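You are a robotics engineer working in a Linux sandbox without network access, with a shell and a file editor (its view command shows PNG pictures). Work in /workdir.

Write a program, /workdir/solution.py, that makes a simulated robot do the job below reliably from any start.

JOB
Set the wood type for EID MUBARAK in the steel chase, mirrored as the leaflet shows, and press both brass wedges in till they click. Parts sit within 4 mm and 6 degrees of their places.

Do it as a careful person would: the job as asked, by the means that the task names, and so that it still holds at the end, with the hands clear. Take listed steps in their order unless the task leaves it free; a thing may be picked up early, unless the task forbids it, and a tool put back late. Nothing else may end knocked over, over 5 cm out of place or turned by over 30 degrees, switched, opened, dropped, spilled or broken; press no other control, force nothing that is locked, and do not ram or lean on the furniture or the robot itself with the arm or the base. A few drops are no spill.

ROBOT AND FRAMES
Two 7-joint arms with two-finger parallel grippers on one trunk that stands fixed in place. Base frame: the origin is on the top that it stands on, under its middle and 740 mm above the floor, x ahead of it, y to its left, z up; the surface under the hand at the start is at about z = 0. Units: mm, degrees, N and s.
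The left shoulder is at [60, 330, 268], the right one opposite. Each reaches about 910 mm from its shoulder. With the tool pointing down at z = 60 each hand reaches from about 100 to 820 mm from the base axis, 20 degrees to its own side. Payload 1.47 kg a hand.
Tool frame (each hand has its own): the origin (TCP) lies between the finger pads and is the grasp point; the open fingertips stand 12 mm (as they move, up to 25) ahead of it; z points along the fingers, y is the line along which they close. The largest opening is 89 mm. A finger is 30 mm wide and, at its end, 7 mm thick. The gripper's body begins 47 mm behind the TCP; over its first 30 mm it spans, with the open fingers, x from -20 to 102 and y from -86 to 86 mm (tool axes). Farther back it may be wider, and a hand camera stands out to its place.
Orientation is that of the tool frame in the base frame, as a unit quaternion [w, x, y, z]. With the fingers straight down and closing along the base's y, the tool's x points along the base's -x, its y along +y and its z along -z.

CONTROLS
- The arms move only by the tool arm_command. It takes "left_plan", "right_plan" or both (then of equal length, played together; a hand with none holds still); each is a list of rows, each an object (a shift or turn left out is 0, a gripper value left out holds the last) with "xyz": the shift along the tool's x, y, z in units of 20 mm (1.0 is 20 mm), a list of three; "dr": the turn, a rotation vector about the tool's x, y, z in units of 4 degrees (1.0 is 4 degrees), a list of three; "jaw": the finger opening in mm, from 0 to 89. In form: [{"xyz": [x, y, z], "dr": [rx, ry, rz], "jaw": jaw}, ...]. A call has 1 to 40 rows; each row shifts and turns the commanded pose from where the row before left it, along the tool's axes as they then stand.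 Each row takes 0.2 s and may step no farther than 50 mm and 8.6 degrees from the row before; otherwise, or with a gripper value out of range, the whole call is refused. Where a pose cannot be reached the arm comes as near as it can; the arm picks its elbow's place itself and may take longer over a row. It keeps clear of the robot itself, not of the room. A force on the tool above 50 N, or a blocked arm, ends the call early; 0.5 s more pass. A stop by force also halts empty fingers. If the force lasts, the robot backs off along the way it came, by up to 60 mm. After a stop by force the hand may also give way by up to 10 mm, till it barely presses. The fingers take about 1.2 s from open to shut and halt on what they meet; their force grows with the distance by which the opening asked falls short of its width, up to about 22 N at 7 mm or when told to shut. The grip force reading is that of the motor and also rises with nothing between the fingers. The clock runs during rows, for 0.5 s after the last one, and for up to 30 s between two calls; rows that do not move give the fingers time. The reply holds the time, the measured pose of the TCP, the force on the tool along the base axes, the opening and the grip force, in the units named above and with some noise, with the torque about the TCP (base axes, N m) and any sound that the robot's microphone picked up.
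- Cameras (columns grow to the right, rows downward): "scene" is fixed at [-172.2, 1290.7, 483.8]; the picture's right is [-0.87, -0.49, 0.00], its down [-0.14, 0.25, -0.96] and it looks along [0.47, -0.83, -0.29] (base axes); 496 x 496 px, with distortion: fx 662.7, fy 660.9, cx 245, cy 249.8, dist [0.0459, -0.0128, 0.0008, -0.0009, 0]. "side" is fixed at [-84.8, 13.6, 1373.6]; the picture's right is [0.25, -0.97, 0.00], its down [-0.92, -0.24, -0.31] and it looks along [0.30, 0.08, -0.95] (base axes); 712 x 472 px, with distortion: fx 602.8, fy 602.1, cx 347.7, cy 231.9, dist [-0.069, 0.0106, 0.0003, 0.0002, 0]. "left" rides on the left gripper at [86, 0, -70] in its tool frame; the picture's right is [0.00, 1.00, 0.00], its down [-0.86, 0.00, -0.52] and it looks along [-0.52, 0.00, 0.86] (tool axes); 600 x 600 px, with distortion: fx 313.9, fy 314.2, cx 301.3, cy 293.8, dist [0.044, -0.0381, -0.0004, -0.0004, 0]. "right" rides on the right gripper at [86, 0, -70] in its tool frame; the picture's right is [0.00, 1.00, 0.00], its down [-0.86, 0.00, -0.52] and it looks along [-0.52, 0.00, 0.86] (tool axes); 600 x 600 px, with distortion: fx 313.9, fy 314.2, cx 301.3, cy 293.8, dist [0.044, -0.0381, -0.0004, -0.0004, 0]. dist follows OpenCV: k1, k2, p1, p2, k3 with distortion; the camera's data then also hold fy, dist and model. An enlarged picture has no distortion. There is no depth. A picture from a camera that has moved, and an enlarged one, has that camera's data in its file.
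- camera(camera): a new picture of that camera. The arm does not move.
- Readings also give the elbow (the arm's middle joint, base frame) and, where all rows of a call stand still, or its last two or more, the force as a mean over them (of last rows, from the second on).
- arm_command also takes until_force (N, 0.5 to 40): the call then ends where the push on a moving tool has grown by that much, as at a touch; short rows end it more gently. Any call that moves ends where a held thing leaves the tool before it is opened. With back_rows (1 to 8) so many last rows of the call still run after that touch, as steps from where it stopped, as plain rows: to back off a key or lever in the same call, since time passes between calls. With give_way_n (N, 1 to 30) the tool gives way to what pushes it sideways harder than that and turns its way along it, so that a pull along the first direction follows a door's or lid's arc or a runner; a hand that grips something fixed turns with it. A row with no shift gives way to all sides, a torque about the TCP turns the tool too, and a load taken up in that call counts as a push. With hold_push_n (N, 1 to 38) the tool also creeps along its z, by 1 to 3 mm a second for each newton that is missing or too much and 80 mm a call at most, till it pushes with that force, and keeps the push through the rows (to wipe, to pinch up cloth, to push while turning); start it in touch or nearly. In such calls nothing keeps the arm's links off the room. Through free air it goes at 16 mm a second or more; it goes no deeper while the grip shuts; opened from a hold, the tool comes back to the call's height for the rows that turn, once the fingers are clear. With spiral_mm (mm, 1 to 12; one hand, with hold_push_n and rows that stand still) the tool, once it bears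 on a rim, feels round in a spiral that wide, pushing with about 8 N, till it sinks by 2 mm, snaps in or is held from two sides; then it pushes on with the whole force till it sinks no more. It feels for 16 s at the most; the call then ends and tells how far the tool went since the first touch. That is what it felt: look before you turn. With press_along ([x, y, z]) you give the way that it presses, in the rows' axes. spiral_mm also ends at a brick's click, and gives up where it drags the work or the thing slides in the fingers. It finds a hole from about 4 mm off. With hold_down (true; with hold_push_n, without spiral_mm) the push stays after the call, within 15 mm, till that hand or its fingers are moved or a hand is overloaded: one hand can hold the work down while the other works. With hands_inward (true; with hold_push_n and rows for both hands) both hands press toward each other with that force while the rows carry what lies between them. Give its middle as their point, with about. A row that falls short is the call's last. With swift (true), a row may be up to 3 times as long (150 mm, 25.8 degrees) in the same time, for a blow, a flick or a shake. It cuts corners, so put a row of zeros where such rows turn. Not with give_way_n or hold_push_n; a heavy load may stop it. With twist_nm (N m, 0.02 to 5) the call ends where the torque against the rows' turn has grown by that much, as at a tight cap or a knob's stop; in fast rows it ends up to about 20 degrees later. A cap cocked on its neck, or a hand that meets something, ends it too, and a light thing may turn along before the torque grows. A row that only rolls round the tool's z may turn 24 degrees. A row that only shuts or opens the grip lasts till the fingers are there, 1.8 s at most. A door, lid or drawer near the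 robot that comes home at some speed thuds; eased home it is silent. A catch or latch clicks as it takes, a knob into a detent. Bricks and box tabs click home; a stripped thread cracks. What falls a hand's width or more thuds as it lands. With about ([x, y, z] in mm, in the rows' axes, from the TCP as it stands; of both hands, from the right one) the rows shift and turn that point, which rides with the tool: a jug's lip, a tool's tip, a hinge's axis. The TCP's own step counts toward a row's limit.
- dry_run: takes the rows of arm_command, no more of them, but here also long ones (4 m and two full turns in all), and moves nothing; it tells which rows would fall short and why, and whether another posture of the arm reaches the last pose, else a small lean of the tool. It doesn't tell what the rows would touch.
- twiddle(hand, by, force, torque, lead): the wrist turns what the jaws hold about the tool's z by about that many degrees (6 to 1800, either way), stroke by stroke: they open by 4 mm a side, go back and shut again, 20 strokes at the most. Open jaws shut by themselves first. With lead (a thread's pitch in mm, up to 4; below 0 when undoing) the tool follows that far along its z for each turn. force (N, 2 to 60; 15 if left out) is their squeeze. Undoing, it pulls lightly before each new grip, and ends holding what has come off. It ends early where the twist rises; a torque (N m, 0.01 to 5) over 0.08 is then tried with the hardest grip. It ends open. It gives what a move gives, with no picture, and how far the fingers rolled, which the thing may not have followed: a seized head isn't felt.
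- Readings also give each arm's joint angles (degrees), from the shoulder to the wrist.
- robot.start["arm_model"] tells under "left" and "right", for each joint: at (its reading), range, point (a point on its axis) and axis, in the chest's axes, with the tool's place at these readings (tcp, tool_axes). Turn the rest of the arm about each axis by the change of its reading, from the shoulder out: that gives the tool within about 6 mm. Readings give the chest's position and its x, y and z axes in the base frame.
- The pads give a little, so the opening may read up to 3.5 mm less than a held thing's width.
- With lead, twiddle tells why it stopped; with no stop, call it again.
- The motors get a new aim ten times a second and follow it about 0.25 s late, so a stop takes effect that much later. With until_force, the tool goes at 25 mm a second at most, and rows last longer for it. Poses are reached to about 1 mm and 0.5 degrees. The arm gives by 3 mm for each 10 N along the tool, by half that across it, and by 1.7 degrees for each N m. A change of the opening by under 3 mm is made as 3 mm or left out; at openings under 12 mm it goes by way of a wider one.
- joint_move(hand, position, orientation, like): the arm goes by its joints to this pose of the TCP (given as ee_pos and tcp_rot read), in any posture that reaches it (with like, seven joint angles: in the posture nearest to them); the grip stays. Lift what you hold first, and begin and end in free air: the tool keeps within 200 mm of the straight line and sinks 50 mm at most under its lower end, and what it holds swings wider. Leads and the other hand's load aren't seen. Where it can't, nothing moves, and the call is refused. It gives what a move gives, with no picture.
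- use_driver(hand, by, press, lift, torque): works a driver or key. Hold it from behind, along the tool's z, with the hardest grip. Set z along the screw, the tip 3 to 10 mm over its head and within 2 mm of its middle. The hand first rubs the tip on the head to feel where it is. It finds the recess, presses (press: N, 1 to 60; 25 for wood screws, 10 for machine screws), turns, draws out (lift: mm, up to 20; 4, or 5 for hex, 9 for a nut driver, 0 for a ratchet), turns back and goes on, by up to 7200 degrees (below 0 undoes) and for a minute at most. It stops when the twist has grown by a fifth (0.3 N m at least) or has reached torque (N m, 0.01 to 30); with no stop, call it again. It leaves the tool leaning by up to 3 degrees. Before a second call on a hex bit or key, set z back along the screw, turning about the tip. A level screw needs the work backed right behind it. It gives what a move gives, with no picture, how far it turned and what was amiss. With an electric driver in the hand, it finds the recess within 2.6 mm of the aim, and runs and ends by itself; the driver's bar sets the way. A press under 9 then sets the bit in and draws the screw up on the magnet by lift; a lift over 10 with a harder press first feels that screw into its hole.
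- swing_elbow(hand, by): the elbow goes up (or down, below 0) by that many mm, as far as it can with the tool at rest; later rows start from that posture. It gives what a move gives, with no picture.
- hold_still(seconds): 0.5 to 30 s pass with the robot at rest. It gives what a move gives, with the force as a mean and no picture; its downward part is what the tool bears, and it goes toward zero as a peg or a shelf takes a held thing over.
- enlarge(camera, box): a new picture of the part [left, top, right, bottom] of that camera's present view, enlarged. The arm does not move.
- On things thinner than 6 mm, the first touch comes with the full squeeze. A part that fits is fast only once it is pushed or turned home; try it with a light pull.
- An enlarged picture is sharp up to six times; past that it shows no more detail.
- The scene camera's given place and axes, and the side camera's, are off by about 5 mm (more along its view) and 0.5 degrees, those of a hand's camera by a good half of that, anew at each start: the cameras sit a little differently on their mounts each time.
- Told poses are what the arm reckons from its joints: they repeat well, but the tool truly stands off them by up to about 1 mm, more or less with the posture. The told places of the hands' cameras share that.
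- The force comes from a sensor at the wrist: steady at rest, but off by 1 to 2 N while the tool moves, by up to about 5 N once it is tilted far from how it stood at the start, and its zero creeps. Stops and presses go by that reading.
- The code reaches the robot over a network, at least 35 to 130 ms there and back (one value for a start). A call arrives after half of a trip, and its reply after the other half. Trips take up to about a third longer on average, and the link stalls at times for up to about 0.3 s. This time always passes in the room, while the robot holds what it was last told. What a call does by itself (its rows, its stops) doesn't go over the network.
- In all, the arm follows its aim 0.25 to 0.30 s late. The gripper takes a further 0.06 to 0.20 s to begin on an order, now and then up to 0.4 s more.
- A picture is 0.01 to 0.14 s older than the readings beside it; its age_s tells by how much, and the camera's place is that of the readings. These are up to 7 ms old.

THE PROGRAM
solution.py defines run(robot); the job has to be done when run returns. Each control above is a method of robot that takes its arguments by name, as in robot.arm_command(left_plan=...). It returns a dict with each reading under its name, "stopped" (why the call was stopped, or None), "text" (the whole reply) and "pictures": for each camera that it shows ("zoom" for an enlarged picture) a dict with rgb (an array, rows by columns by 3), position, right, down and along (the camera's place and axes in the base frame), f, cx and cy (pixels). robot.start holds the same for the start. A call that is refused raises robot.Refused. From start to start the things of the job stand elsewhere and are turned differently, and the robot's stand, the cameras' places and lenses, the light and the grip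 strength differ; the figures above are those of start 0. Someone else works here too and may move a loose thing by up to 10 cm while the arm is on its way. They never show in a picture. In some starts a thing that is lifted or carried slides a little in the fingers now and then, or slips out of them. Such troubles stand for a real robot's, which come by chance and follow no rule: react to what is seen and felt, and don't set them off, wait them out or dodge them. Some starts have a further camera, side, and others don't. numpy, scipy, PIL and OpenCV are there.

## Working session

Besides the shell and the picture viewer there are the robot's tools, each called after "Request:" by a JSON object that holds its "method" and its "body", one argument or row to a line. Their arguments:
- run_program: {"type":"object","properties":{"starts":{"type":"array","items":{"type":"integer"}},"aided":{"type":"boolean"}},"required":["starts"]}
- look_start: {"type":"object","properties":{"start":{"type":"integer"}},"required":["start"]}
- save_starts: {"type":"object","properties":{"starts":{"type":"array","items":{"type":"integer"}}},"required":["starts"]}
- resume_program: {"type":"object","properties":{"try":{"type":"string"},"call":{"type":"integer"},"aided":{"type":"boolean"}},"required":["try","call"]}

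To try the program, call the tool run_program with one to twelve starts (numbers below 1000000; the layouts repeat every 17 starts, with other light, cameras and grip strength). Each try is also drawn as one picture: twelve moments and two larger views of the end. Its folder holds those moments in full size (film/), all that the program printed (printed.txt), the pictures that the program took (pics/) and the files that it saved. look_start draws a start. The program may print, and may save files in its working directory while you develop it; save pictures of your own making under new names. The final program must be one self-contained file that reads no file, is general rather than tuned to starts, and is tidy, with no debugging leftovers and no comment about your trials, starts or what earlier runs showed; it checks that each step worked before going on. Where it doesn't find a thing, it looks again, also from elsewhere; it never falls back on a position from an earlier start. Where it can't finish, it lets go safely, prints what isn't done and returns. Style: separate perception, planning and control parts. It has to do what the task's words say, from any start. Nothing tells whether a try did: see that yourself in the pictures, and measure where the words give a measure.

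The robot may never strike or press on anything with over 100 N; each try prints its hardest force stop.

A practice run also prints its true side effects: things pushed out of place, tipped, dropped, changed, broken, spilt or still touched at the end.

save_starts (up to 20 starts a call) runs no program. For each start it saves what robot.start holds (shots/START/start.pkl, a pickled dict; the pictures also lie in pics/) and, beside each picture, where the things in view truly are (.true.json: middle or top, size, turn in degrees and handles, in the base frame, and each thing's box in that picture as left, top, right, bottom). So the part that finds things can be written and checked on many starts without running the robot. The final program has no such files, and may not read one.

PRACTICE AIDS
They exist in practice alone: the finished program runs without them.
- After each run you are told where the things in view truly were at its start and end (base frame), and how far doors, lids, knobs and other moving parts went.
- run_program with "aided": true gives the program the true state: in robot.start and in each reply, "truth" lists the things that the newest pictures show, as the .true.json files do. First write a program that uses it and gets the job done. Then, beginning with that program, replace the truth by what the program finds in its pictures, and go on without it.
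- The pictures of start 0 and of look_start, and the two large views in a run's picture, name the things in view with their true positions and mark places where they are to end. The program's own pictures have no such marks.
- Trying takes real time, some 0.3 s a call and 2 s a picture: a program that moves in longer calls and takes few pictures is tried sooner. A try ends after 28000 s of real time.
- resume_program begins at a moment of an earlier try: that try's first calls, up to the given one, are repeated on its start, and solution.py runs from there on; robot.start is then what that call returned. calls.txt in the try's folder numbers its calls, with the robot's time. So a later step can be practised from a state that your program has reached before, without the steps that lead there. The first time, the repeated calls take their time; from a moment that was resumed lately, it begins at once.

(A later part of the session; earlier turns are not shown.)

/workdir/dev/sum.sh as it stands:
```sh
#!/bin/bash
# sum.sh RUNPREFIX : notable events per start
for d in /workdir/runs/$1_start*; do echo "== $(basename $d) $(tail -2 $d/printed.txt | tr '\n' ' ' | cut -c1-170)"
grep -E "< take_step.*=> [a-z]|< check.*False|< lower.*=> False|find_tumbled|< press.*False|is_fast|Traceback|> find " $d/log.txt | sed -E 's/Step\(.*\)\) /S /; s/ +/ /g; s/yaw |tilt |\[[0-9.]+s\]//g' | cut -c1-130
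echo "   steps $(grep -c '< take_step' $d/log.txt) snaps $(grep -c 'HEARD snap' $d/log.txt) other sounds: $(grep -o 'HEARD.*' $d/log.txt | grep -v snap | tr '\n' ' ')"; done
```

Request:
{"method": "run_program", "body": {
  "starts": [83,80,90,91,92,93,94,95,96,98,99,104]
}}

```text
start 83: the program ran to its end; ended at 736 s after 525 calls; force stops 0; side effects: none; picture: runs/032_start83/film.png
truly, at the start (base frame, mm): steel type chase middle [344.0, 206.0, 8.0], turned 2.0 degrees; crescent type block middle [310.0, 79.0, 12.0], turned 90.0 degrees; letter e type block middle [188.0, 406.0, 12.0], turned -38.0 degrees; letter i type block middle [272.0, -138.0, 12.0], turned 105.0 degrees; letter d type block middle [134.0, 225.0, 12.0], turned 124.0 degrees; star type block middle [112.0, 471.0, 12.0], turned 124.0 degrees; letter m type block middle [136.0, -29.0, 12.0], turned 82.0 degrees; letter u type block middle [285.0, 532.0, 12.0], turned 173.0 degrees; letter b type block middle [250.0, -75.0, 20.0], turned 139.0 degrees; letter a type block middle [489.0, -43.0, 16.0], turned 6.0 degrees; letter r type block middle [412.0, 502.0, 16.0], turned -15.0 degrees; letter a type block middle [380.0, -130.0, 12.0], turned 23.0 degrees; letter k type block middle [273.0, 473.0, 20.0], turned -107.0 degrees; brass wedge middle [307.0, 335.0, 10.0], turned -113.0 degrees; brass wedge middle [129.0, 54.0, 8.0], turned -147.0 degrees; type board middle [345.0, -38.0, 4.0], turned -90.0 degrees
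truly, at the end (base frame, mm): steel type chase middle [344.0, 206.0, 8.0], turned 2.0 degrees; crescent type block middle [399.0, 236.0, 17.0], turned 2.0 degrees; letter e type block middle [372.0, 236.0, 17.0], turned 2.0 degrees; letter i type block middle [355.0, 235.0, 17.0], turned 2.0 degrees; letter d type block middle [335.0, 234.0, 17.0], turned 2.0 degrees; star type block middle [306.0, 233.0, 17.0], turned 2.0 degrees; letter m type block middle [437.0, 182.0, 17.0], turned 2.0 degrees; letter u type block middle [405.0, 180.0, 17.0], turned 2.0 degrees; letter b type block middle [379.0, 179.0, 17.0], turned 2.0 degrees; letter a type block middle [352.0, 179.0, 17.0], turned 2.0 degrees; letter r type block middle [324.0, 178.0, 17.0], turned 2.0 degrees; letter a type block middle [297.0, 177.0, 17.0], turned 2.0 degrees; letter k type block middle [268.0, 176.0, 17.0], turned 2.0 degrees; brass wedge middle [280.0, 232.0, 15.0], turned 1.0 degrees; brass wedge middle [244.0, 175.0, 15.0], turned -178.0 degrees; type leaflet middle [602.0, 218.0, 133.0], turned -93.0 degrees
Done: the type is set and both wedges are pressed home.
sim 736 s, real 1290 s, 521 calls

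start 80: the program ran to its end; ended at 565 s after 379 calls; force stops 0; side effects: none; picture: runs/032_start80/film.png
truly, at the start (base frame, mm): steel type chase middle [504.0, 412.0, 8.0], turned -44.0 degrees; crescent type block middle [266.0, 54.0, 12.0], turned -76.0 degrees; letter e type block middle [693.0, 633.0, 12.0], turned 89.0 degrees; letter i type block middle [625.0, 247.0, 12.0], turned -155.0 degrees; letter d type block middle [668.0, 295.0, 12.0], turned -119.0 degrees; star type block middle [608.0, 461.0, 20.0], turned 11.0 degrees; letter m type block middle [526.0, 225.0, 12.0], turned -119.0 degrees; letter u type block middle [324.0, 382.0, 12.0], turned -12.0 degrees; letter b type block middle [436.0, 95.0, 20.0], turned -15.0 degrees; letter a type block middle [234.0, 431.0, 12.0], turned -9.0 degrees; letter r type block middle [569.0, 172.0, 12.0], turned 89.0 degrees; letter a type block middle [434.0, 265.0, 12.0], turned -134.0 degrees; letter k type block middle [453.0, 628.0, 12.0], turned -141.0 degrees; brass wedge middle [640.0, 661.0, 8.0], turned 88.0 degrees; brass wedge middle [323.0, 220.0, 16.0], turned 111.0 degrees; type board middle [377.0, 138.0, 4.0], turned -139.0 degrees
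truly, at the end (base frame, mm): steel type chase middle [504.0, 412.0, 8.0], turned -44.0 degrees; crescent type block middle [564.0, 394.0, 17.0], turned -44.0 degrees; letter e type block middle [545.0, 412.0, 17.0], turned -44.0 degrees; letter i type block middle [532.0, 425.0, 17.0], turned 136.0 degrees; letter d type block middle [518.0, 438.0, 17.0], turned -44.0 degrees; star type block middle [497.0, 459.0, 17.0], turned -44.0 degrees; letter m type block middle [550.0, 328.0, 17.0], turned -44.0 degrees; letter u type block middle [528.0, 351.0, 17.0], turned -44.0 degrees; letter b type block middle [509.0, 369.0, 17.0], turned -44.0 degrees; letter a type block middle [450.0, 426.0, 17.0], turned -44.0 degrees; letter r type block middle [470.0, 407.0, 17.0], turned -44.0 degrees; letter a type block middle [490.0, 388.0, 17.0], turned -44.0 degrees; letter k type block middle [429.0, 446.0, 17.0], turned -45.0 degrees; brass wedge middle [479.0, 476.0, 15.0], turned -45.0 degrees; brass wedge middle [412.0, 463.0, 15.0], turned -44.0 degrees; type board middle [681.0, 476.0, 4.0], turned -135.0 degrees
Done: the type is set and both wedges are pressed home.
sim 565 s, real 1055 s, 379 calls

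start 90: the program ran to its end; ended at 587 s after 401 calls; force stops 0; side effects: none; picture: runs/032_start90/film.png
truly, at the start (base frame, mm): steel type chase middle [199.0, 143.0, 8.0], turned -88.0 degrees; crescent type block middle [324.0, -44.0, 20.0], turned 74.0 degrees; letter e type block middle [353.0, 120.0, 12.0], turned 90.0 degrees; letter i type block middle [150.0, -173.0, 12.0], turned -113.0 degrees; letter d type block middle [383.0, 323.0, 20.0], turned 14.0 degrees; star type block middle [375.0, 444.0, 18.0], turned 56.0 degrees; letter m type block middle [139.0, -38.0, 12.0], turned -147.0 degrees; letter u type block middle [84.0, 442.0, 12.0], turned 39.0 degrees; letter b type block middle [377.0, -197.0, 12.0], turned 15.0 degrees; letter a type block middle [397.0, 59.0, 12.0], turned 57.0 degrees; letter r type block middle [318.0, 243.0, 12.0], turned -11.0 degrees; letter a type block middle [193.0, -100.0, 20.0], turned 109.0 degrees; letter k type block middle [365.0, 187.0, 12.0], turned -87.0 degrees; brass wedge middle [303.0, 492.0, 8.0], turned 160.0 degrees; brass wedge middle [328.0, 34.0, 8.0], turned -168.0 degrees; type board middle [295.0, 368.0, 4.0], turned -90.0 degrees
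truly, at the end (base frame, mm): steel type chase middle [199.0, 143.0, 8.0], turned -88.0 degrees; crescent type block middle [229.0, 89.0, 17.0], turned -88.0 degrees; letter e type block middle [229.0, 115.0, 17.0], turned -88.0 degrees; letter i type block middle [228.0, 133.0, 17.0], turned 92.0 degrees; letter d type block middle [227.0, 152.0, 17.0], turned -88.0 degrees; star type block middle [225.0, 182.0, 17.0], turned -87.0 degrees; letter m type block middle [175.0, 50.0, 17.0], turned -88.0 degrees; letter u type block middle [174.0, 81.0, 17.0], turned -88.0 degrees; letter b type block middle [173.0, 107.0, 17.0], turned -88.0 degrees; letter a type block middle [171.0, 135.0, 17.0], turned -88.0 degrees; letter r type block middle [170.0, 162.0, 17.0], turned -88.0 degrees; letter a type block middle [169.0, 190.0, 17.0], turned -88.0 degrees; letter k type block middle [168.0, 219.0, 17.0], turned -88.0 degrees; brass wedge middle [167.0, 243.0, 15.0], turned -88.0 degrees; brass wedge middle [225.0, 207.0, 15.0], turned -88.0 degrees; type board middle [295.0, -88.0, 4.0], turned -90.0 degrees
Done: the type is set and both wedges are pressed home.
sim 587 s, real 1095 s, 396 calls

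start 91: the program ran to its end; ended at 835 s after 541 calls; force stops 0; side effects: none; picture: runs/032_start91/film.png
truly, at the start (base frame, mm): steel type chase middle [224.0, 65.0, 8.0], turned 0.0 degrees; crescent type block middle [466.0, 15.0, 12.0], turned 19.0 degrees; letter e type block middle [375.0, 173.0, 12.0], turned 23.0 degrees; letter i type block middle [144.0, -136.0, 12.0], turned -102.0 degrees; letter d type block middle [395.0, 41.0, 12.0], turned 91.0 degrees; star type block middle [421.0, 380.0, 20.0], turned -24.0 degrees; letter m type block middle [298.0, -256.0, 12.0], turned -151.0 degrees; letter u type block middle [318.0, 374.0, 20.0], turned -131.0 degrees; letter b type block middle [323.0, -150.0, 20.0], turned 4.0 degrees; letter a type block middle [393.0, -98.0, 20.0], turned 168.0 degrees; letter r type block middle [219.0, 185.0, 12.0], turned -104.0 degrees; letter a type block middle [180.0, -64.0, 12.0], turned -98.0 degrees; letter k type block middle [190.0, 295.0, 20.0], turned 108.0 degrees; brass wedge middle [271.0, 187.0, 8.0], turned 167.0 degrees; brass wedge middle [408.0, -9.0, 8.0], turned 38.0 degrees; type leaflet middle [616.0, 112.0, 133.0], turned -89.0 degrees
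truly, at the end (base frame, mm): steel type chase middle [224.0, 65.0, 8.0], turned 0.0 degrees; crescent type block middle [279.0, 93.0, 17.0], turned 0.0 degrees; letter e type block middle [253.0, 93.0, 17.0], turned 0.0 degrees; letter i type block middle [235.0, 92.0, 17.0], turned -180.0 degrees; letter d type block middle [216.0, 92.0, 17.0], turned 0.0 degrees; star type block middle [186.0, 93.0, 17.0], turned 0.0 degrees; letter m type block middle [316.0, 37.0, 17.0], turned 0.0 degrees; letter u type block middle [284.0, 37.0, 17.0], turned 0.0 degrees; letter b type block middle [258.0, 37.0, 17.0], turned 0.0 degrees; letter a type block middle [176.0, 36.0, 17.0], turned 0.0 degrees; letter r type block middle [203.0, 37.0, 17.0], turned 0.0 degrees; letter a type block middle [231.0, 37.0, 17.0], turned 0.0 degrees; letter k type block middle [146.0, 37.0, 17.0], turned 0.0 degrees; brass wedge middle [161.0, 92.0, 15.0], turned -1.0 degrees; brass wedge middle [123.0, 36.0, 15.0], turned -179.0 degrees; type board middle [345.0, -138.0, 4.0], turned -90.0 degrees
Done: the type is set and both wedges are pressed home.
sim 835 s, real 1382 s, 541 calls

start 92: the program ran to its end; ended at 583 s after 393 calls; force stops 0; side effects: none; picture: runs/032_start92/film.png
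truly, at the start (base frame, mm): steel type chase middle [345.0, -10.0, 8.0], turned -90.0 degrees; crescent type block middle [156.0, -81.0, 12.0], turned -58.0 degrees; letter e type block middle [452.0, 207.0, 20.0], turned 1.0 degrees; letter i type block middle [434.0, -180.0, 20.0], turned 92.0 degrees; letter d type block middle [214.0, 339.0, 12.0], turned -162.0 degrees; star type block middle [234.0, 23.0, 12.0], turned -3.0 degrees; letter m type block middle [228.0, 109.0, 12.0], turned -124.0 degrees; letter u type block middle [239.0, 216.0, 18.0], turned 28.0 degrees; letter b type block middle [148.0, -239.0, 12.0], turned 83.0 degrees; letter a type block middle [473.0, 49.0, 12.0], turned 83.0 degrees; letter r type block middle [467.0, 106.0, 12.0], turned -114.0 degrees; letter a type block middle [419.0, -345.0, 12.0], turned 80.0 degrees; letter k type block middle [483.0, 280.0, 20.0], turned 68.0 degrees; brass wedge middle [164.0, 242.0, 8.0], turned 150.0 degrees; brass wedge middle [230.0, -75.0, 8.0], turned 93.0 degrees; type leaflet middle [619.0, -10.0, 133.0], turned -90.0 degrees
truly, at the end (base frame, mm): steel type chase middle [345.0, -10.0, 8.0], turned -90.0 degrees; crescent type block middle [373.0, -65.0, 17.0], turned -90.0 degrees; letter e type block middle [373.0, -39.0, 17.0], turned -90.0 degrees; letter i type block middle [373.0, -21.0, 17.0], turned -90.0 degrees; letter d type block middle [373.0, -2.0, 17.0], turned -90.0 degrees; star type block middle [373.0, 28.0, 17.0], turned -90.0 degrees; letter m type block middle [317.0, -101.0, 17.0], turned -90.0 degrees; letter u type block middle [317.0, -70.0, 17.0], turned -90.0 degrees; letter b type block middle [317.0, -44.0, 17.0], turned -90.0 degrees;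 letter a type block middle [317.0, -17.0, 17.0], turned -90.0 degrees; letter r type block middle [317.0, 11.0, 17.0], turned -90.0 degrees; letter a type block middle [317.0, 39.0, 17.0], turned -90.0 degrees; letter k type block middle [317.0, 68.0, 17.0], turned -90.0 degrees; brass wedge middle [317.0, 91.0, 15.0], turned -90.0 degrees; brass wedge middle [373.0, 53.0, 15.0], turned 90.0 degrees; type board middle [345.0, -238.0, 4.0], turned -90.0 degrees
Done: the type is set and both wedges are pressed home.
sim 583 s, real 1029 s, 393 calls

start 93: the program ran to its end; ended at 554 s after 384 calls; force stops 0; side effects: none; picture: runs/032_start93/film.png
truly, at the start (base frame, mm): steel type chase middle [417.0, 394.0, 8.0], turned 140.0 degrees; crescent type block middle [249.0, 390.0, 12.0], turned -53.0 degrees; letter e type block middle [664.0, 517.0, 20.0], turned -135.0 degrees; letter i type block middle [487.0, 99.0, 12.0], turned 24.0 degrees; letter d type block middle [528.0, 203.0, 12.0], turned 96.0 degrees; star type block middle [731.0, 442.0, 20.0], turned 128.0 degrees; letter m type block middle [399.0, 234.0, 12.0], turned -136.0 degrees; letter u type block middle [583.0, 698.0, 12.0], turned 176.0 degrees; letter b type block middle [301.0, 59.0, 20.0], turned -179.0 degrees; letter a type block middle [634.0, 302.0, 12.0], turned 149.0 degrees; letter r type block middle [472.0, 560.0, 12.0], turned -70.0 degrees; letter a type block middle [312.0, 107.0, 20.0], turned -42.0 degrees; letter k type block middle [815.0, 452.0, 20.0], turned 88.0 degrees; brass wedge middle [755.0, 582.0, 10.0], turned 38.0 degrees; brass wedge middle [554.0, 262.0, 8.0], turned 74.0 degrees; type board middle [293.0, 157.0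, 4.0], turned -148.0 degrees
truly, at the end (base frame, mm): steel type chase middle [417.0, 394.0, 8.0], turned 140.0 degrees; crescent type block middle [356.0, 408.0, 17.0], turned 140.0 degrees; letter e type block middle [377.0, 391.0, 17.0], turned 140.0 degrees; letter i type block middle [391.0, 380.0, 17.0], turned 141.0 degrees; letter d type block middle [406.0, 367.0, 17.0], turned 141.0 degrees; star type block middle [429.0, 348.0, 17.0], turned 141.0 degrees; letter m type block middle [364.0, 474.0, 17.0], turned 140.0 degrees; letter u type block middle [388.0, 454.0, 17.0], turned 140.0 degrees; letter b type block middle [408.0, 437.0, 17.0], turned 140.0 degrees; letter a type block middle [429.0, 420.0, 17.0], turned 140.0 degrees; letter r type block middle [451.0, 403.0, 17.0], turned 140.0 degrees; letter a type block middle [472.0, 385.0, 17.0], turned 141.0 degrees; letter k type block middle [495.0, 366.0, 17.0], turned 141.0 degrees; brass wedge middle [513.0, 352.0, 15.0], turned -40.0 degrees; brass wedge middle [448.0, 333.0, 15.0], turned 141.0 degrees; green lantern panel middle [-274.0, -638.0, 57.0], turned -135.0 degrees
Done: the type is set and both wedges are pressed home.
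sim 554 s, real 969 s, 384 calls

start 94: the program ran to its end; ended at 548 s after 375 calls; force stops 0; side effects: none; picture: runs/032_start94/film.png
truly, at the start (base frame, mm): steel type chase middle [324.0, 94.0, 8.0], turned -88.0 degrees; crescent type block middle [155.0, 41.0, 12.0], turned -95.0 degrees; letter e type block middle [443.0, 130.0, 12.0], turned 133.0 degrees; letter i type block middle [205.0, 22.0, 12.0], turned 44.0 degrees; letter d type block middle [305.0, 302.0, 20.0], turned -170.0 degrees; star type block middle [383.0, 436.0, 12.0], turned 66.0 degrees; letter m type block middle [458.0, -263.0, 12.0], turned 63.0 degrees; letter u type block middle [164.0, 280.0, 12.0], turned 156.0 degrees; letter b type block middle [113.0, -172.0, 12.0], turned -91.0 degrees; letter a type block middle [272.0, -148.0, 20.0], turned -104.0 degrees; letter r type block middle [204.0, 148.0, 12.0], turned -155.0 degrees; letter a type block middle [136.0, 115.0, 12.0], turned 47.0 degrees; letter k type block middle [187.0, 444.0, 12.0], turned -167.0 degrees; brass wedge middle [489.0, 315.0, 12.0], turned 0.0 degrees; brass wedge middle [274.0, -71.0, 16.0], turned -89.0 degrees; type board middle [345.0, 318.0, 4.0], turned -90.0 degrees
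truly, at the end (base frame, mm): steel type chase middle [324.0, 94.0, 8.0], turned -88.0 degrees; crescent type block middle [354.0, 40.0, 17.0], turned -88.0 degrees; letter e type block middle [353.0, 66.0, 17.0], turned -88.0 degrees; letter i type block middle [352.0, 84.0, 17.0], turned -88.0 degrees; letter d type block middle [352.0, 103.0, 17.0], turned -88.0 degrees; star type block middle [350.0, 133.0, 17.0], turned -88.0 degrees; letter m type block middle [300.0, 1.0, 17.0], turned -88.0 degrees; letter u type block middle [299.0, 33.0, 17.0], turned -88.0 degrees; letter b type block middle [298.0, 59.0, 17.0], turned -88.0 degrees; letter a type block middle [294.0, 141.0, 17.0], turned -88.0 degrees; letter r type block middle [295.0, 113.0, 17.0], turned -88.0 degrees; letter a type block middle [296.0, 86.0, 17.0], turned -88.0 degrees; letter k type block middle [292.0, 171.0, 17.0], turned -88.0 degrees; brass wedge middle [349.0, 158.0, 15.0], turned -88.0 degrees; brass wedge middle [292.0, 194.0, 15.0], turned -88.0 degrees; type board middle [310.0, -123.0, 4.0], turned -90.0 degrees
truly, parts that move: door lever turns from 0 (shut) to 40 (open) degrees: -0 at the start, -0 to -0 on the way, -0 at the end
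Done: the type is set and both wedges are pressed home.
sim 548 s, real 988 s, 373 calls

start 95: the program ran to its end; ended at 525 s after 356 calls; force stops 0; side effects: none; picture: runs/032_start95/film.png
truly, at the start (base frame, mm): steel type chase middle [355.0, 2.0, 8.0], turned -88.0 degrees; crescent type block middle [472.0, -388.0, 12.0], turned -41.0 degrees; letter e type block middle [462.0, 243.0, 20.0], turned 152.0 degrees; letter i type block middle [395.0, -334.0, 12.0], turned 103.0 degrees; letter d type block middle [161.0, 80.0, 12.0], turned 100.0 degrees; star type block middle [130.0, 141.0, 12.0], turned -138.0 degrees; letter m type block middle [144.0, 8.0, 12.0], turned 109.0 degrees; letter u type block middle [236.0, 49.0, 12.0], turned -98.0 degrees; letter b type block middle [112.0, -71.0, 12.0], turned -169.0 degrees; letter a type block middle [209.0, -38.0, 12.0], turned -111.0 degrees; letter r type block middle [305.0, 320.0, 12.0], turned 155.0 degrees; letter a type block middle [232.0, -100.0, 12.0], turned 4.0 degrees; letter k type block middle [158.0, 249.0, 12.0], turned 57.0 degrees; brass wedge middle [414.0, 298.0, 10.0], turned 92.0 degrees; brass wedge middle [401.0, -192.0, 16.0], turned 43.0 degrees; type board middle [345.0, -238.0, 4.0], turned -90.0 degrees
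truly, at the end (base frame, mm): steel type chase middle [355.0, 2.0, 8.0], turned -88.0 degrees; crescent type block middle [385.0, -52.0, 17.0], turned -88.0 degrees; letter e type block middle [384.0, -26.0, 17.0], turned -88.0 degrees; letter i type block middle [383.0, -8.0, 17.0], turned -88.0 degrees; letter d type block middle [382.0, 11.0, 17.0], turned -88.0 degrees; star type block middle [381.0, 41.0, 17.0], turned -88.0 degrees; letter m type block middle [330.0, -91.0, 17.0], turned -88.0 degrees; letter u type block middle [329.0, -59.0, 17.0], turned -88.0 degrees; letter b type block middle [328.0, -33.0, 17.0], turned -88.0 degrees; letter a type block middle [327.0, -6.0, 17.0], turned -88.0 degrees; letter r type block middle [326.0, 22.0, 17.0], turned -88.0 degrees; letter a type block middle [325.0, 50.0, 17.0], turned -88.0 degrees; letter k type block middle [324.0, 79.0, 17.0], turned -88.0 degrees; brass wedge middle [380.0, 66.0, 15.0], turned -88.0 degrees; brass wedge middle [323.0, 102.0, 15.0], turned 92.0 degrees; type board middle [345.0, 218.0, 4.0], turned -90.0 degrees
Done: the type is set and both wedges are pressed home.
sim 525 s, real 926 s, 356 calls

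start 96: the program ran to its end; ended at 596 s after 409 calls; force stops 0; side effects: none; picture: runs/032_start96/film.png
truly, at the start (base frame, mm): steel type chase middle [356.0, 0.0, 8.0], turned -87.0 degrees; crescent type block middle [476.0, -235.0, 20.0], turned 101.0 degrees; letter e type block middle [470.0, 64.0, 12.0], turned -44.0 degrees; letter i type block middle [439.0, -354.0, 12.0], turned 108.0 degrees; letter d type block middle [186.0, 97.0, 12.0], turned 85.0 degrees; star type block middle [230.0, 294.0, 18.0], turned -20.0 degrees; letter m type block middle [101.0, -76.0, 12.0], turned 77.0 degrees; letter u type block middle [445.0, 333.0, 12.0], turned 178.0 degrees; letter b type block middle [175.0, -1.0, 12.0], turned 29.0 degrees; letter a type block middle [355.0, -248.0, 20.0], turned 62.0 degrees; letter r type block middle [471.0, 226.0, 20.0], turned 12.0 degrees; letter a type block middle [472.0, -39.0, 12.0], turned 56.0 degrees; letter k type block middle [356.0, 319.0, 12.0], turned -66.0 degrees; brass wedge middle [126.0, 157.0, 8.0], turned 27.0 degrees; brass wedge middle [432.0, -170.0, 16.0], turned 62.0 degrees; type leaflet middle [619.0, -10.0, 133.0], turned -90.0 degrees
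truly, at the end (base frame, mm): steel type chase middle [356.0, -1.0, 8.0], turned -87.0 degrees; crescent type block middle [387.0, -54.0, 17.0], turned -87.0 degrees; letter e type block middle [386.0, -28.0, 17.0], turned -87.0 degrees; letter i type block middle [384.0, -10.0, 17.0], turned -87.0 degrees; letter d type block middle [384.0, 9.0, 17.0], turned -87.0 degrees; star type block middle [382.0, 39.0, 17.0], turned -87.0 degrees; letter m type block middle [333.0, -93.0, 17.0], turned -87.0 degrees; letter u type block middle [331.0, -62.0, 17.0], turned -87.0 degrees; letter b type block middle [330.0, -36.0, 17.0], turned -87.0 degrees; letter a type block middle [325.0, 46.0, 17.0], turned -87.0 degrees; letter r type block middle [327.0, 19.0, 17.0], turned -87.0 degrees; letter a type block middle [328.0, -9.0, 17.0], turned -87.0 degrees; letter k type block middle [324.0, 76.0, 17.0], turned -88.0 degrees; brass wedge middle [323.0, 99.0, 15.0], turned 93.0 degrees; brass wedge middle [381.0, 64.0, 15.0], turned -87.0 degrees; type board middle [345.0, 218.0, 4.0], turned -90.0 degrees
Done: the type is set and both wedges are pressed home.
sim 596 s, real 1049 s, 409 calls

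start 98: the program ran to its end; ended at 605 s after 413 calls; force stops 0; side effects: none; picture: runs/032_start98/film.png
truly, at the start (base frame, mm): steel type chase middle [345.0, 190.0, 8.0], turned -90.0 degrees; crescent type block middle [357.0, -155.0, 12.0], turned -17.0 degrees; letter e type block middle [203.0, 253.0, 12.0], turned -32.0 degrees; letter i type block middle [586.0, -65.0, 12.0], turned 155.0 degrees; letter d type block middle [212.0, 434.0, 20.0], turned 154.0 degrees; star type block middle [134.0, 459.0, 12.0], turned 73.0 degrees; letter m type block middle [252.0, -12.0, 20.0], turned -76.0 degrees; letter u type block middle [232.0, 518.0, 12.0], turned -97.0 degrees; letter b type block middle [313.0, 20.0, 20.0], turned 173.0 degrees; letter a type block middle [231.0, 165.0, 12.0], turned -35.0 degrees; letter r type block middle [476.0, 285.0, 12.0], turned 85.0 degrees; letter a type block middle [473.0, 23.0, 20.0], turned -72.0 degrees; letter k type block middle [418.0, 442.0, 20.0], turned 53.0 degrees; brass wedge middle [459.0, 227.0, 8.0], turned 154.0 degrees; brass wedge middle [229.0, 105.0, 8.0], turned 143.0 degrees; type board middle [341.0, 405.0, 4.0], turned -90.0 degrees
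truly, at the end (base frame, mm): steel type chase middle [345.0, 190.0, 8.0], turned -90.0 degrees; crescent type block middle [373.0, 135.0, 17.0], turned -90.0 degrees; letter e type block middle [373.0, 161.0, 17.0], turned -90.0 degrees; letter i type block middle [373.0, 179.0, 17.0], turned -90.0 degrees; letter d type block middle [373.0, 198.0, 17.0], turned -90.0 degrees; star type block middle [373.0, 228.0, 17.0], turned -90.0 degrees; letter m type block middle [317.0, 99.0, 17.0], turned -90.0 degrees; letter u type block middle [317.0, 130.0, 17.0], turned -90.0 degrees; letter b type block middle [317.0, 156.0, 17.0], turned -90.0 degrees; letter a type block middle [317.0, 183.0, 17.0], turned -90.0 degrees; letter r type block middle [317.0, 211.0, 17.0], turned -90.0 degrees; letter a type block middle [317.0, 239.0, 17.0], turned -90.0 degrees; letter k type block middle [317.0, 268.0, 17.0], turned -90.0 degrees; brass wedge middle [373.0, 253.0, 15.0], turned -90.0 degrees; brass wedge middle [317.0, 291.0, 15.0], turned -90.0 degrees; type board middle [341.0, 405.0, 4.0], turned -90.0 degrees
Done: the type is set and both wedges are pressed home.
sim 605 s, real 1071 s, 412 calls

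start 99: the program ran to its end; ended at 582 s after 402 calls; force stops 0; side effects: none; picture: runs/032_start99/film.png
truly, at the start (base frame, mm): steel type chase middle [328.0, 182.0, 8.0], turned -90.0 degrees; crescent type block middle [216.0, 81.0, 12.0], turned -170.0 degrees; letter e type block middle [141.0, 508.0, 12.0], turned 95.0 degrees; letter i type block middle [396.0, -88.0, 20.0], turned 96.0 degrees; letter d type block middle [445.0, 285.0, 12.0], turned 136.0 degrees; star type block middle [531.0, 528.0, 12.0], turned -33.0 degrees; letter m type block middle [135.0, -136.0, 12.0], turned 176.0 degrees; letter u type block middle [193.0, 147.0, 12.0], turned 26.0 degrees; letter b type block middle [240.0, -5.0, 20.0], turned -163.0 degrees; letter a type block middle [305.0, -125.0, 15.0], turned -106.0 degrees; letter r type block middle [350.0, 446.0, 20.0], turned -10.0 degrees; letter a type block middle [321.0, -182.0, 12.0], turned 164.0 degrees; letter k type block middle [153.0, 227.0, 12.0], turned 124.0 degrees; brass wedge middle [533.0, 442.0, 8.0], turned 4.0 degrees; brass wedge middle [444.0, 91.0, 8.0], turned -150.0 degrees; type board middle [345.0, -38.0, 4.0], turned -90.0 degrees
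truly, at the end (base frame, mm): steel type chase middle [328.0, 182.0, 8.0], turned -90.0 degrees; crescent type block middle [356.0, 126.0, 17.0], turned -90.0 degrees; letter e type block middle [356.0, 153.0, 17.0], turned -90.0 degrees; letter i type block middle [356.0, 170.0, 17.0], turned -90.0 degrees; letter d type block middle [356.0, 190.0, 17.0], turned -90.0 degrees; star type block middle [356.0, 219.0, 17.0], turned -90.0 degrees; letter m type block middle [300.0, 90.0, 17.0], turned -90.0 degrees; letter u type block middle [300.0, 122.0, 17.0], turned -90.0 degrees; letter b type block middle [300.0, 148.0, 17.0], turned -90.0 degrees; letter a type block middle [300.0, 175.0, 17.0], turned -91.0 degrees; letter r type block middle [300.0, 203.0, 17.0], turned -91.0 degrees; letter a type block middle [301.0, 230.0, 17.0], turned -91.0 degrees; letter k type block middle [300.0, 260.0, 17.0], turned -91.0 degrees; brass wedge middle [300.0, 283.0, 15.0], turned -90.0 degrees; brass wedge middle [356.0, 245.0, 15.0], turned -90.0 degrees; type board middle [345.0, 418.0, 4.0], turned -90.0 degrees
Done: the type is set and both wedges are pressed home.
sim 582 s, real 1028 s, 402 calls

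start 104: the program ran to its end; ended at 642 s after 412 calls; force stops 0; side effects: none; picture: runs/032_start104/film.png
truly, at the start (base frame, mm): steel type chase middle [379.0, -12.0, 8.0], turned -103.0 degrees; crescent type block middle [170.0, -296.0, 12.0], turned -76.0 degrees; letter e type block middle [330.0, 194.0, 20.0], turned -152.0 degrees; letter i type block middle [179.0, -78.0, 12.0], turned -151.0 degrees; letter d type block middle [179.0, 144.0, 12.0], turned -167.0 degrees; star type block middle [513.0, 326.0, 12.0], turned 72.0 degrees; letter m type block middle [222.0, 21.0, 12.0], turned 71.0 degrees; letter u type block middle [148.0, 254.0, 12.0], turned -50.0 degrees; letter b type block middle [241.0, -39.0, 12.0], turned 68.0 degrees; letter a type block middle [495.0, -264.0, 16.0], turned -29.0 degrees; letter r type block middle [565.0, 249.0, 12.0], turned -156.0 degrees; letter a type block middle [126.0, -19.0, 12.0], turned -42.0 degrees; letter k type block middle [463.0, 253.0, 20.0], turned 109.0 degrees; brass wedge middle [227.0, 242.0, 16.0], turned -51.0 degrees; brass wedge middle [273.0, -310.0, 16.0], turned 166.0 degrees; type board middle [350.0, -253.0, 4.0], turned -87.0 degrees
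truly, at the end (base frame, mm): steel type chase middle [379.0, -12.0, 8.0], turned -103.0 degrees; crescent type block middle [394.0, -72.0, 17.0], turned -103.0 degrees; letter e type block middle [400.0, -46.0, 17.0], turned -103.0 degrees; letter i type block middle [404.0, -29.0, 17.0], turned 77.0 degrees; letter d type block middle [408.0, -10.0, 17.0], turned -103.0 degrees; star type block middle [415.0, 19.0, 17.0], turned -103.0 degrees; letter m type block middle [331.0, -94.0, 17.0], turned -103.0 degrees; letter u type block middle [338.0, -64.0, 17.0], turned -103.0 degrees; letter b type block middle [344.0, -38.0, 17.0], turned -103.0 degrees; letter a type block middle [363.0, 42.0, 17.0], turned -103.0 degrees; letter r type block middle [357.0, 15.0, 17.0], turned -103.0 degrees; letter a type block middle [351.0, -12.0, 17.0], turned -103.0 degrees; letter k type block middle [370.0, 71.0, 17.0], turned -103.0 degrees; brass wedge middle [421.0, 43.0, 15.0], turned -103.0 degrees; brass wedge middle [375.0, 93.0, 15.0], turned -103.0 degrees; type board middle [350.0, -253.0, 4.0], turned -87.0 degrees
Done: the type is set and both wedges are pressed home.
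sim 642 s, real 1152 s, 412 calls
```

```bash
cd /workdir && dev/sum.sh 032 | grep -v "> find fn$"; grep -h "HEARD snap" runs/032_start*/log.txt | sed -E 's/ +/ /g; s/q \[[^]]*\]//; s/stopped in row ([0-9]+).*asked[^H]*/row \1 /' | cut -c1-130
```

```text
== 032_start104 Done: the type is set and both wedges are pressed home. sim 642 s, real 1152 s, 412 calls 
   steps 19 snaps 2 other sounds: 
== 032_start80 Done: the type is set and both wedges are pressed home. sim 565 s, real 1055 s, 379 calls 
 55 73.1 < take_step E(693.4 632.1 61.2 88.8 0.1) S => lost  
 93 156.1 < take_step I(535.0 239.7 11.5 61.0 0.0) S => elsewhere  
 233 356.3 < take_step B(436.2 94.6 19.7 -14.6 0.0) S => missed  
   steps 20 snaps 2 other sounds: 
== 032_start83 Done: the type is set and both wedges are pressed home. sim 736 s, real 1290 s, 521 calls 
 45 50.3 < take_step crescent(396.7 238.9 60.3 2.4 0.2) S => lost  
 48 54.3 < find_tumbled pic crescent [396.7, 238.9, 60.3] 108 => None  
 51 61.9 < find_tumbled pic crescent [396.7, 238.9, 60.3] 108 => None  
 266 376.1 < take_step M(271.9 79.5 60.7 81.6 0.1) S => lost  
 321 452.1 < take_step B(354.2 133.6 60.2 26.5 0.6) S => lost  
 366 513.2 < take_step R(411.6 502.6 16.0 -15.1 16.7) S => elsewhere  
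 394 550.5 < take_step A(378.4 -130.1 11.6 23.3 0.0) S => missed  
 454 632.5 < take_step wedge(128.5 54.2 55.9 -59.4 90.0) S => lost  
 492 694.8 < take_step wedge(232.7 161.5 58.7 19.8 0.5) S => lost  
   steps 26 snaps 2 other sounds: 
== 032_start90 Done: the type is set and both wedges are pressed home. sim 587 s, real 1095 s, 396 calls 
 72 95.8 < take_step I(150.6 -171.8 11.5 66.8 0.0) S => unreachable  
   steps 18 snaps 2 other sounds: 
== 032_start91 Done: the type is set and both wedges are pressed home. sim 835 s, real 1382 s, 541 calls 
 102 156.8 < lower D(209.8 89.8 64.0 -0.0 0.4) S (206.0 89.6 48.4 -179.9 165.0) => False  
 110 168.5 < lower D(209.7 90.0 63.8 -0.0 0.4) S (205.8 89.8 48.1 -179.9 165.2) => False  
 118 179.8 < lower D(209.4 90.1 64.0 0.0 0.4) S (205.5 89.9 48.2 -179.9 165.2) => False  
 154 228.6 < take_step star(431.0 381.9 11.5 -24.2 0.0) S => elsewhere  
 203 305.3 < take_step wedge(398.1 -17.7 15.3 -97.8 90.0) S => elsewhere  
 212 318.4 < take_step wedge(399.3 -19.0 15.3 -122.1 90.0) S => missed  
 262 399.1 < take_step wedge(220.0 117.6 59.4 19.3 0.3) S => lost  
 454 698.5 < take_step K(127.6 210.4 11.5 106.8 0.1) S => unreachable  
 458 701.6 < take_step K(127.4 210.4 11.5 106.7 0.1) S => unreachable  
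 482 750.7 < take_step K(112.0 210.1 11.7 -28.8 0.6) S => unreachable  
   steps 28 snaps 2 other sounds: 
== 032_start92 Done: the type is set and both wedges are pressed home. sim 583 s, real 1029 s, 393 calls 
 135 182.9 < take_step wedge(230.2 -75.1 7.4 99.8 90.0) S => missed  
 176 241.9 < take_step wedge?(191.6 14.6 10.5 -89.9 1.3) S => unreachable  
 224 321.0 < take_step U(239.8 216.6 17.3 28.0 19.2) S => elsewhere  
   steps 19 snaps 2 other sounds: 
== 032_start93 Done: the type is set and both wedges are pressed home. sim 554 s, real 969 s, 384 calls 
   steps 19 snaps 2 other sounds: 
== 032_start94 Done: the type is set and both wedges are pressed home. sim 548 s, real 988 s, 373 calls 
   steps 17 snaps 2 other sounds: 
== 032_start95 Done: the type is set and both wedges are pressed home. sim 525 s, real 926 s, 356 calls 
 306 447.7 < take_step K(158.0 250.5 11.6 57.0 0.0) S => unreachable  
   steps 17 snaps 2 other sounds: 
== 032_start96 Done: the type is set and both wedges are pressed home. sim 596 s, real 1049 s, 409 calls 
 291 410.6 < take_step K(332.2 140.3 60.1 -81.8 0.1) S => lost  
 346 505.2 < take_step wedge(195.7 65.1 55.9 -80.4 89.6) S => lost  
 378 549.6 < take_step wedge(208.1 32.5 58.9 -131.0 0.2) S => lost  
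   steps 20 snaps 2 other sounds: 
== 032_start98 Done: the type is set and both wedges are pressed home. sim 605 s, real 1071 s, 412 calls 
 56 68.0 < take_step E(202.5 254.1 11.8 -32.0 0.0) S => missed  
   steps 19 snaps 2 other sounds: 
== 032_start99 Done: the type is set and both wedges are pressed home. sim 582 s, real 1028 s, 402 calls 
   steps 18 snaps 2 other sounds: 
 204 321.9 . arm left n=26 [424.6, 51.2, 50.6] o=0.0 F [-1.0, 0.4, 1.3]  STOP row 20 HEARD snap
 408 637.0 . arm left n=26 [378.3, 101.3, 50.6] o=0.0 F [-1.3, 0.4, 1.1]  STOP row 17 HEARD snap
 188 293.5 . arm left n=26 [472.5, 483.0, 50.0] o=0.0 F [-0.6, -0.6, 1.5]  STOP row 19 HEARD snap
 371 554.8 . arm left n=26 [406.0, 470.8, 50.2] o=0.0 F [-0.4, -1.0, 1.3]  STOP row 13 HEARD snap
 237 337.7 . arm right n=26 [270.3, 231.3, 49.8] o=0.0 F [0.8, -1.0, 1.9]  STOP row 22 HEARD snap
 513 726.7 . arm right n=26 [232.9, 175.7, 49.9] o=0.0 F [0.7, -0.7, 2.2]  STOP row 19 HEARD snap
 202 302.6 . arm right n=26 [226.0, 217.0, 49.8] o=0.0 F [-0.2, -0.3, 1.1]  STOP row 22 HEARD snap
 388 577.3 . arm left n=26 [167.5, 248.8, 50.0] o=0.0 F [0.5, 0.4, 0.9]  STOP row 17 HEARD snap
 323 501.7 . arm right n=26 [151.6, 92.4, 49.6] o=0.0 F [0.0, -0.4, 1.6]  STOP row 18 HEARD snap
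 531 823.8 . arm right n=26 [113.5, 36.9, 49.8] o=0.0 F [0.1, -0.5, 1.6]  STOP row 17 HEARD snap
 203 291.6 . arm right n=26 [373.4, 63.9, 49.9] o=0.0 F [-0.3, -0.5, 1.4]  STOP row 21 HEARD snap
 386 574.4 . arm right n=26 [318.1, 101.3, 49.8] o=0.0 F [-0.8, -0.8, 2.1]  STOP row 20 HEARD snap
 157 227.0 . arm left n=26 [455.2, 326.0, 49.9] o=0.0 F [-0.1, 0.1, 1.1]  STOP row 19 HEARD snap
 377 545.0 . arm left n=26 [521.7, 345.2, 49.8] o=0.0 F [-0.5, 0.4, 1.2]  STOP row 20 HEARD snap
 185 269.0 . arm left n=26 [350.2, 168.4, 49.9] o=0.0 F [0.0, -0.1, 1.3]  STOP row 15 HEARD snap
 366 541.1 . arm right n=26 [291.1, 204.4, 50.1] o=0.0 F [-0.1, -0.2, 0.9]  STOP row 22 HEARD snap
 187 279.2 . arm right n=26 [379.6, 76.1, 49.8] o=0.0 F [-1.2, -0.8, 1.4]  STOP row 21 HEARD snap
 348 514.6 . arm right n=26 [322.6, 112.7, 49.7] o=0.0 F [-0.7, -0.8, 1.5]  STOP row 20 HEARD snap
 167 237.5 . arm left n=26 [381.3, 72.5, 49.9] o=0.0 F [0.0, 0.1, 0.8]  STOP row 19 HEARD snap
 402 587.6 . arm left n=26 [323.7, 108.3, 50.0] o=0.0 F [-0.3, 0.2, 1.2]  STOP row 12 HEARD snap
 217 315.2 . arm left n=26 [373.8, 262.7, 50.0] o=0.0 F [-0.9, 0.3, 2.2]  STOP row 18 HEARD snap
 404 595.7 . arm right n=26 [317.1, 301.4, 49.5] o=0.0 F [0.6, 1.0, 0.2]  STOP row 25 HEARD snap
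 188 264.7 . arm left n=26 [356.8, 254.3, 50.0] o=0.0 F [-0.5, 0.4, 1.4]  STOP row 18 HEARD snap
 392 570.6 . arm right n=26 [300.5, 293.0, 49.6] o=0.0 F [0.0, 0.5, 0.6]  STOP row 25 HEARD snap
```

```bash
cd /workdir && ls && wc -l src/*.py && ls runs | tail -20
```

```text
dev
lib_dev.py
pics
runs
shots
solution.py
src
start0
state.pkl
   174 src/00_head.py
   316 src/10_perception.py
   427 src/11_finding.py
   311 src/12_scene.py
   171 src/20_arm.py
   190 src/21_space.py
   286 src/22_steps.py
   123 src/30_control.py
   552 src/40_job.py
  2550 total
031_start82
031_start83
031_start84
031_start85
031_start86
031_start87
031_start88
031_start89
032_start104
032_start80
032_start83
032_start90
032_start91
032_start92
032_start93
032_start94
032_start95
032_start96
032_start98
032_start99
```

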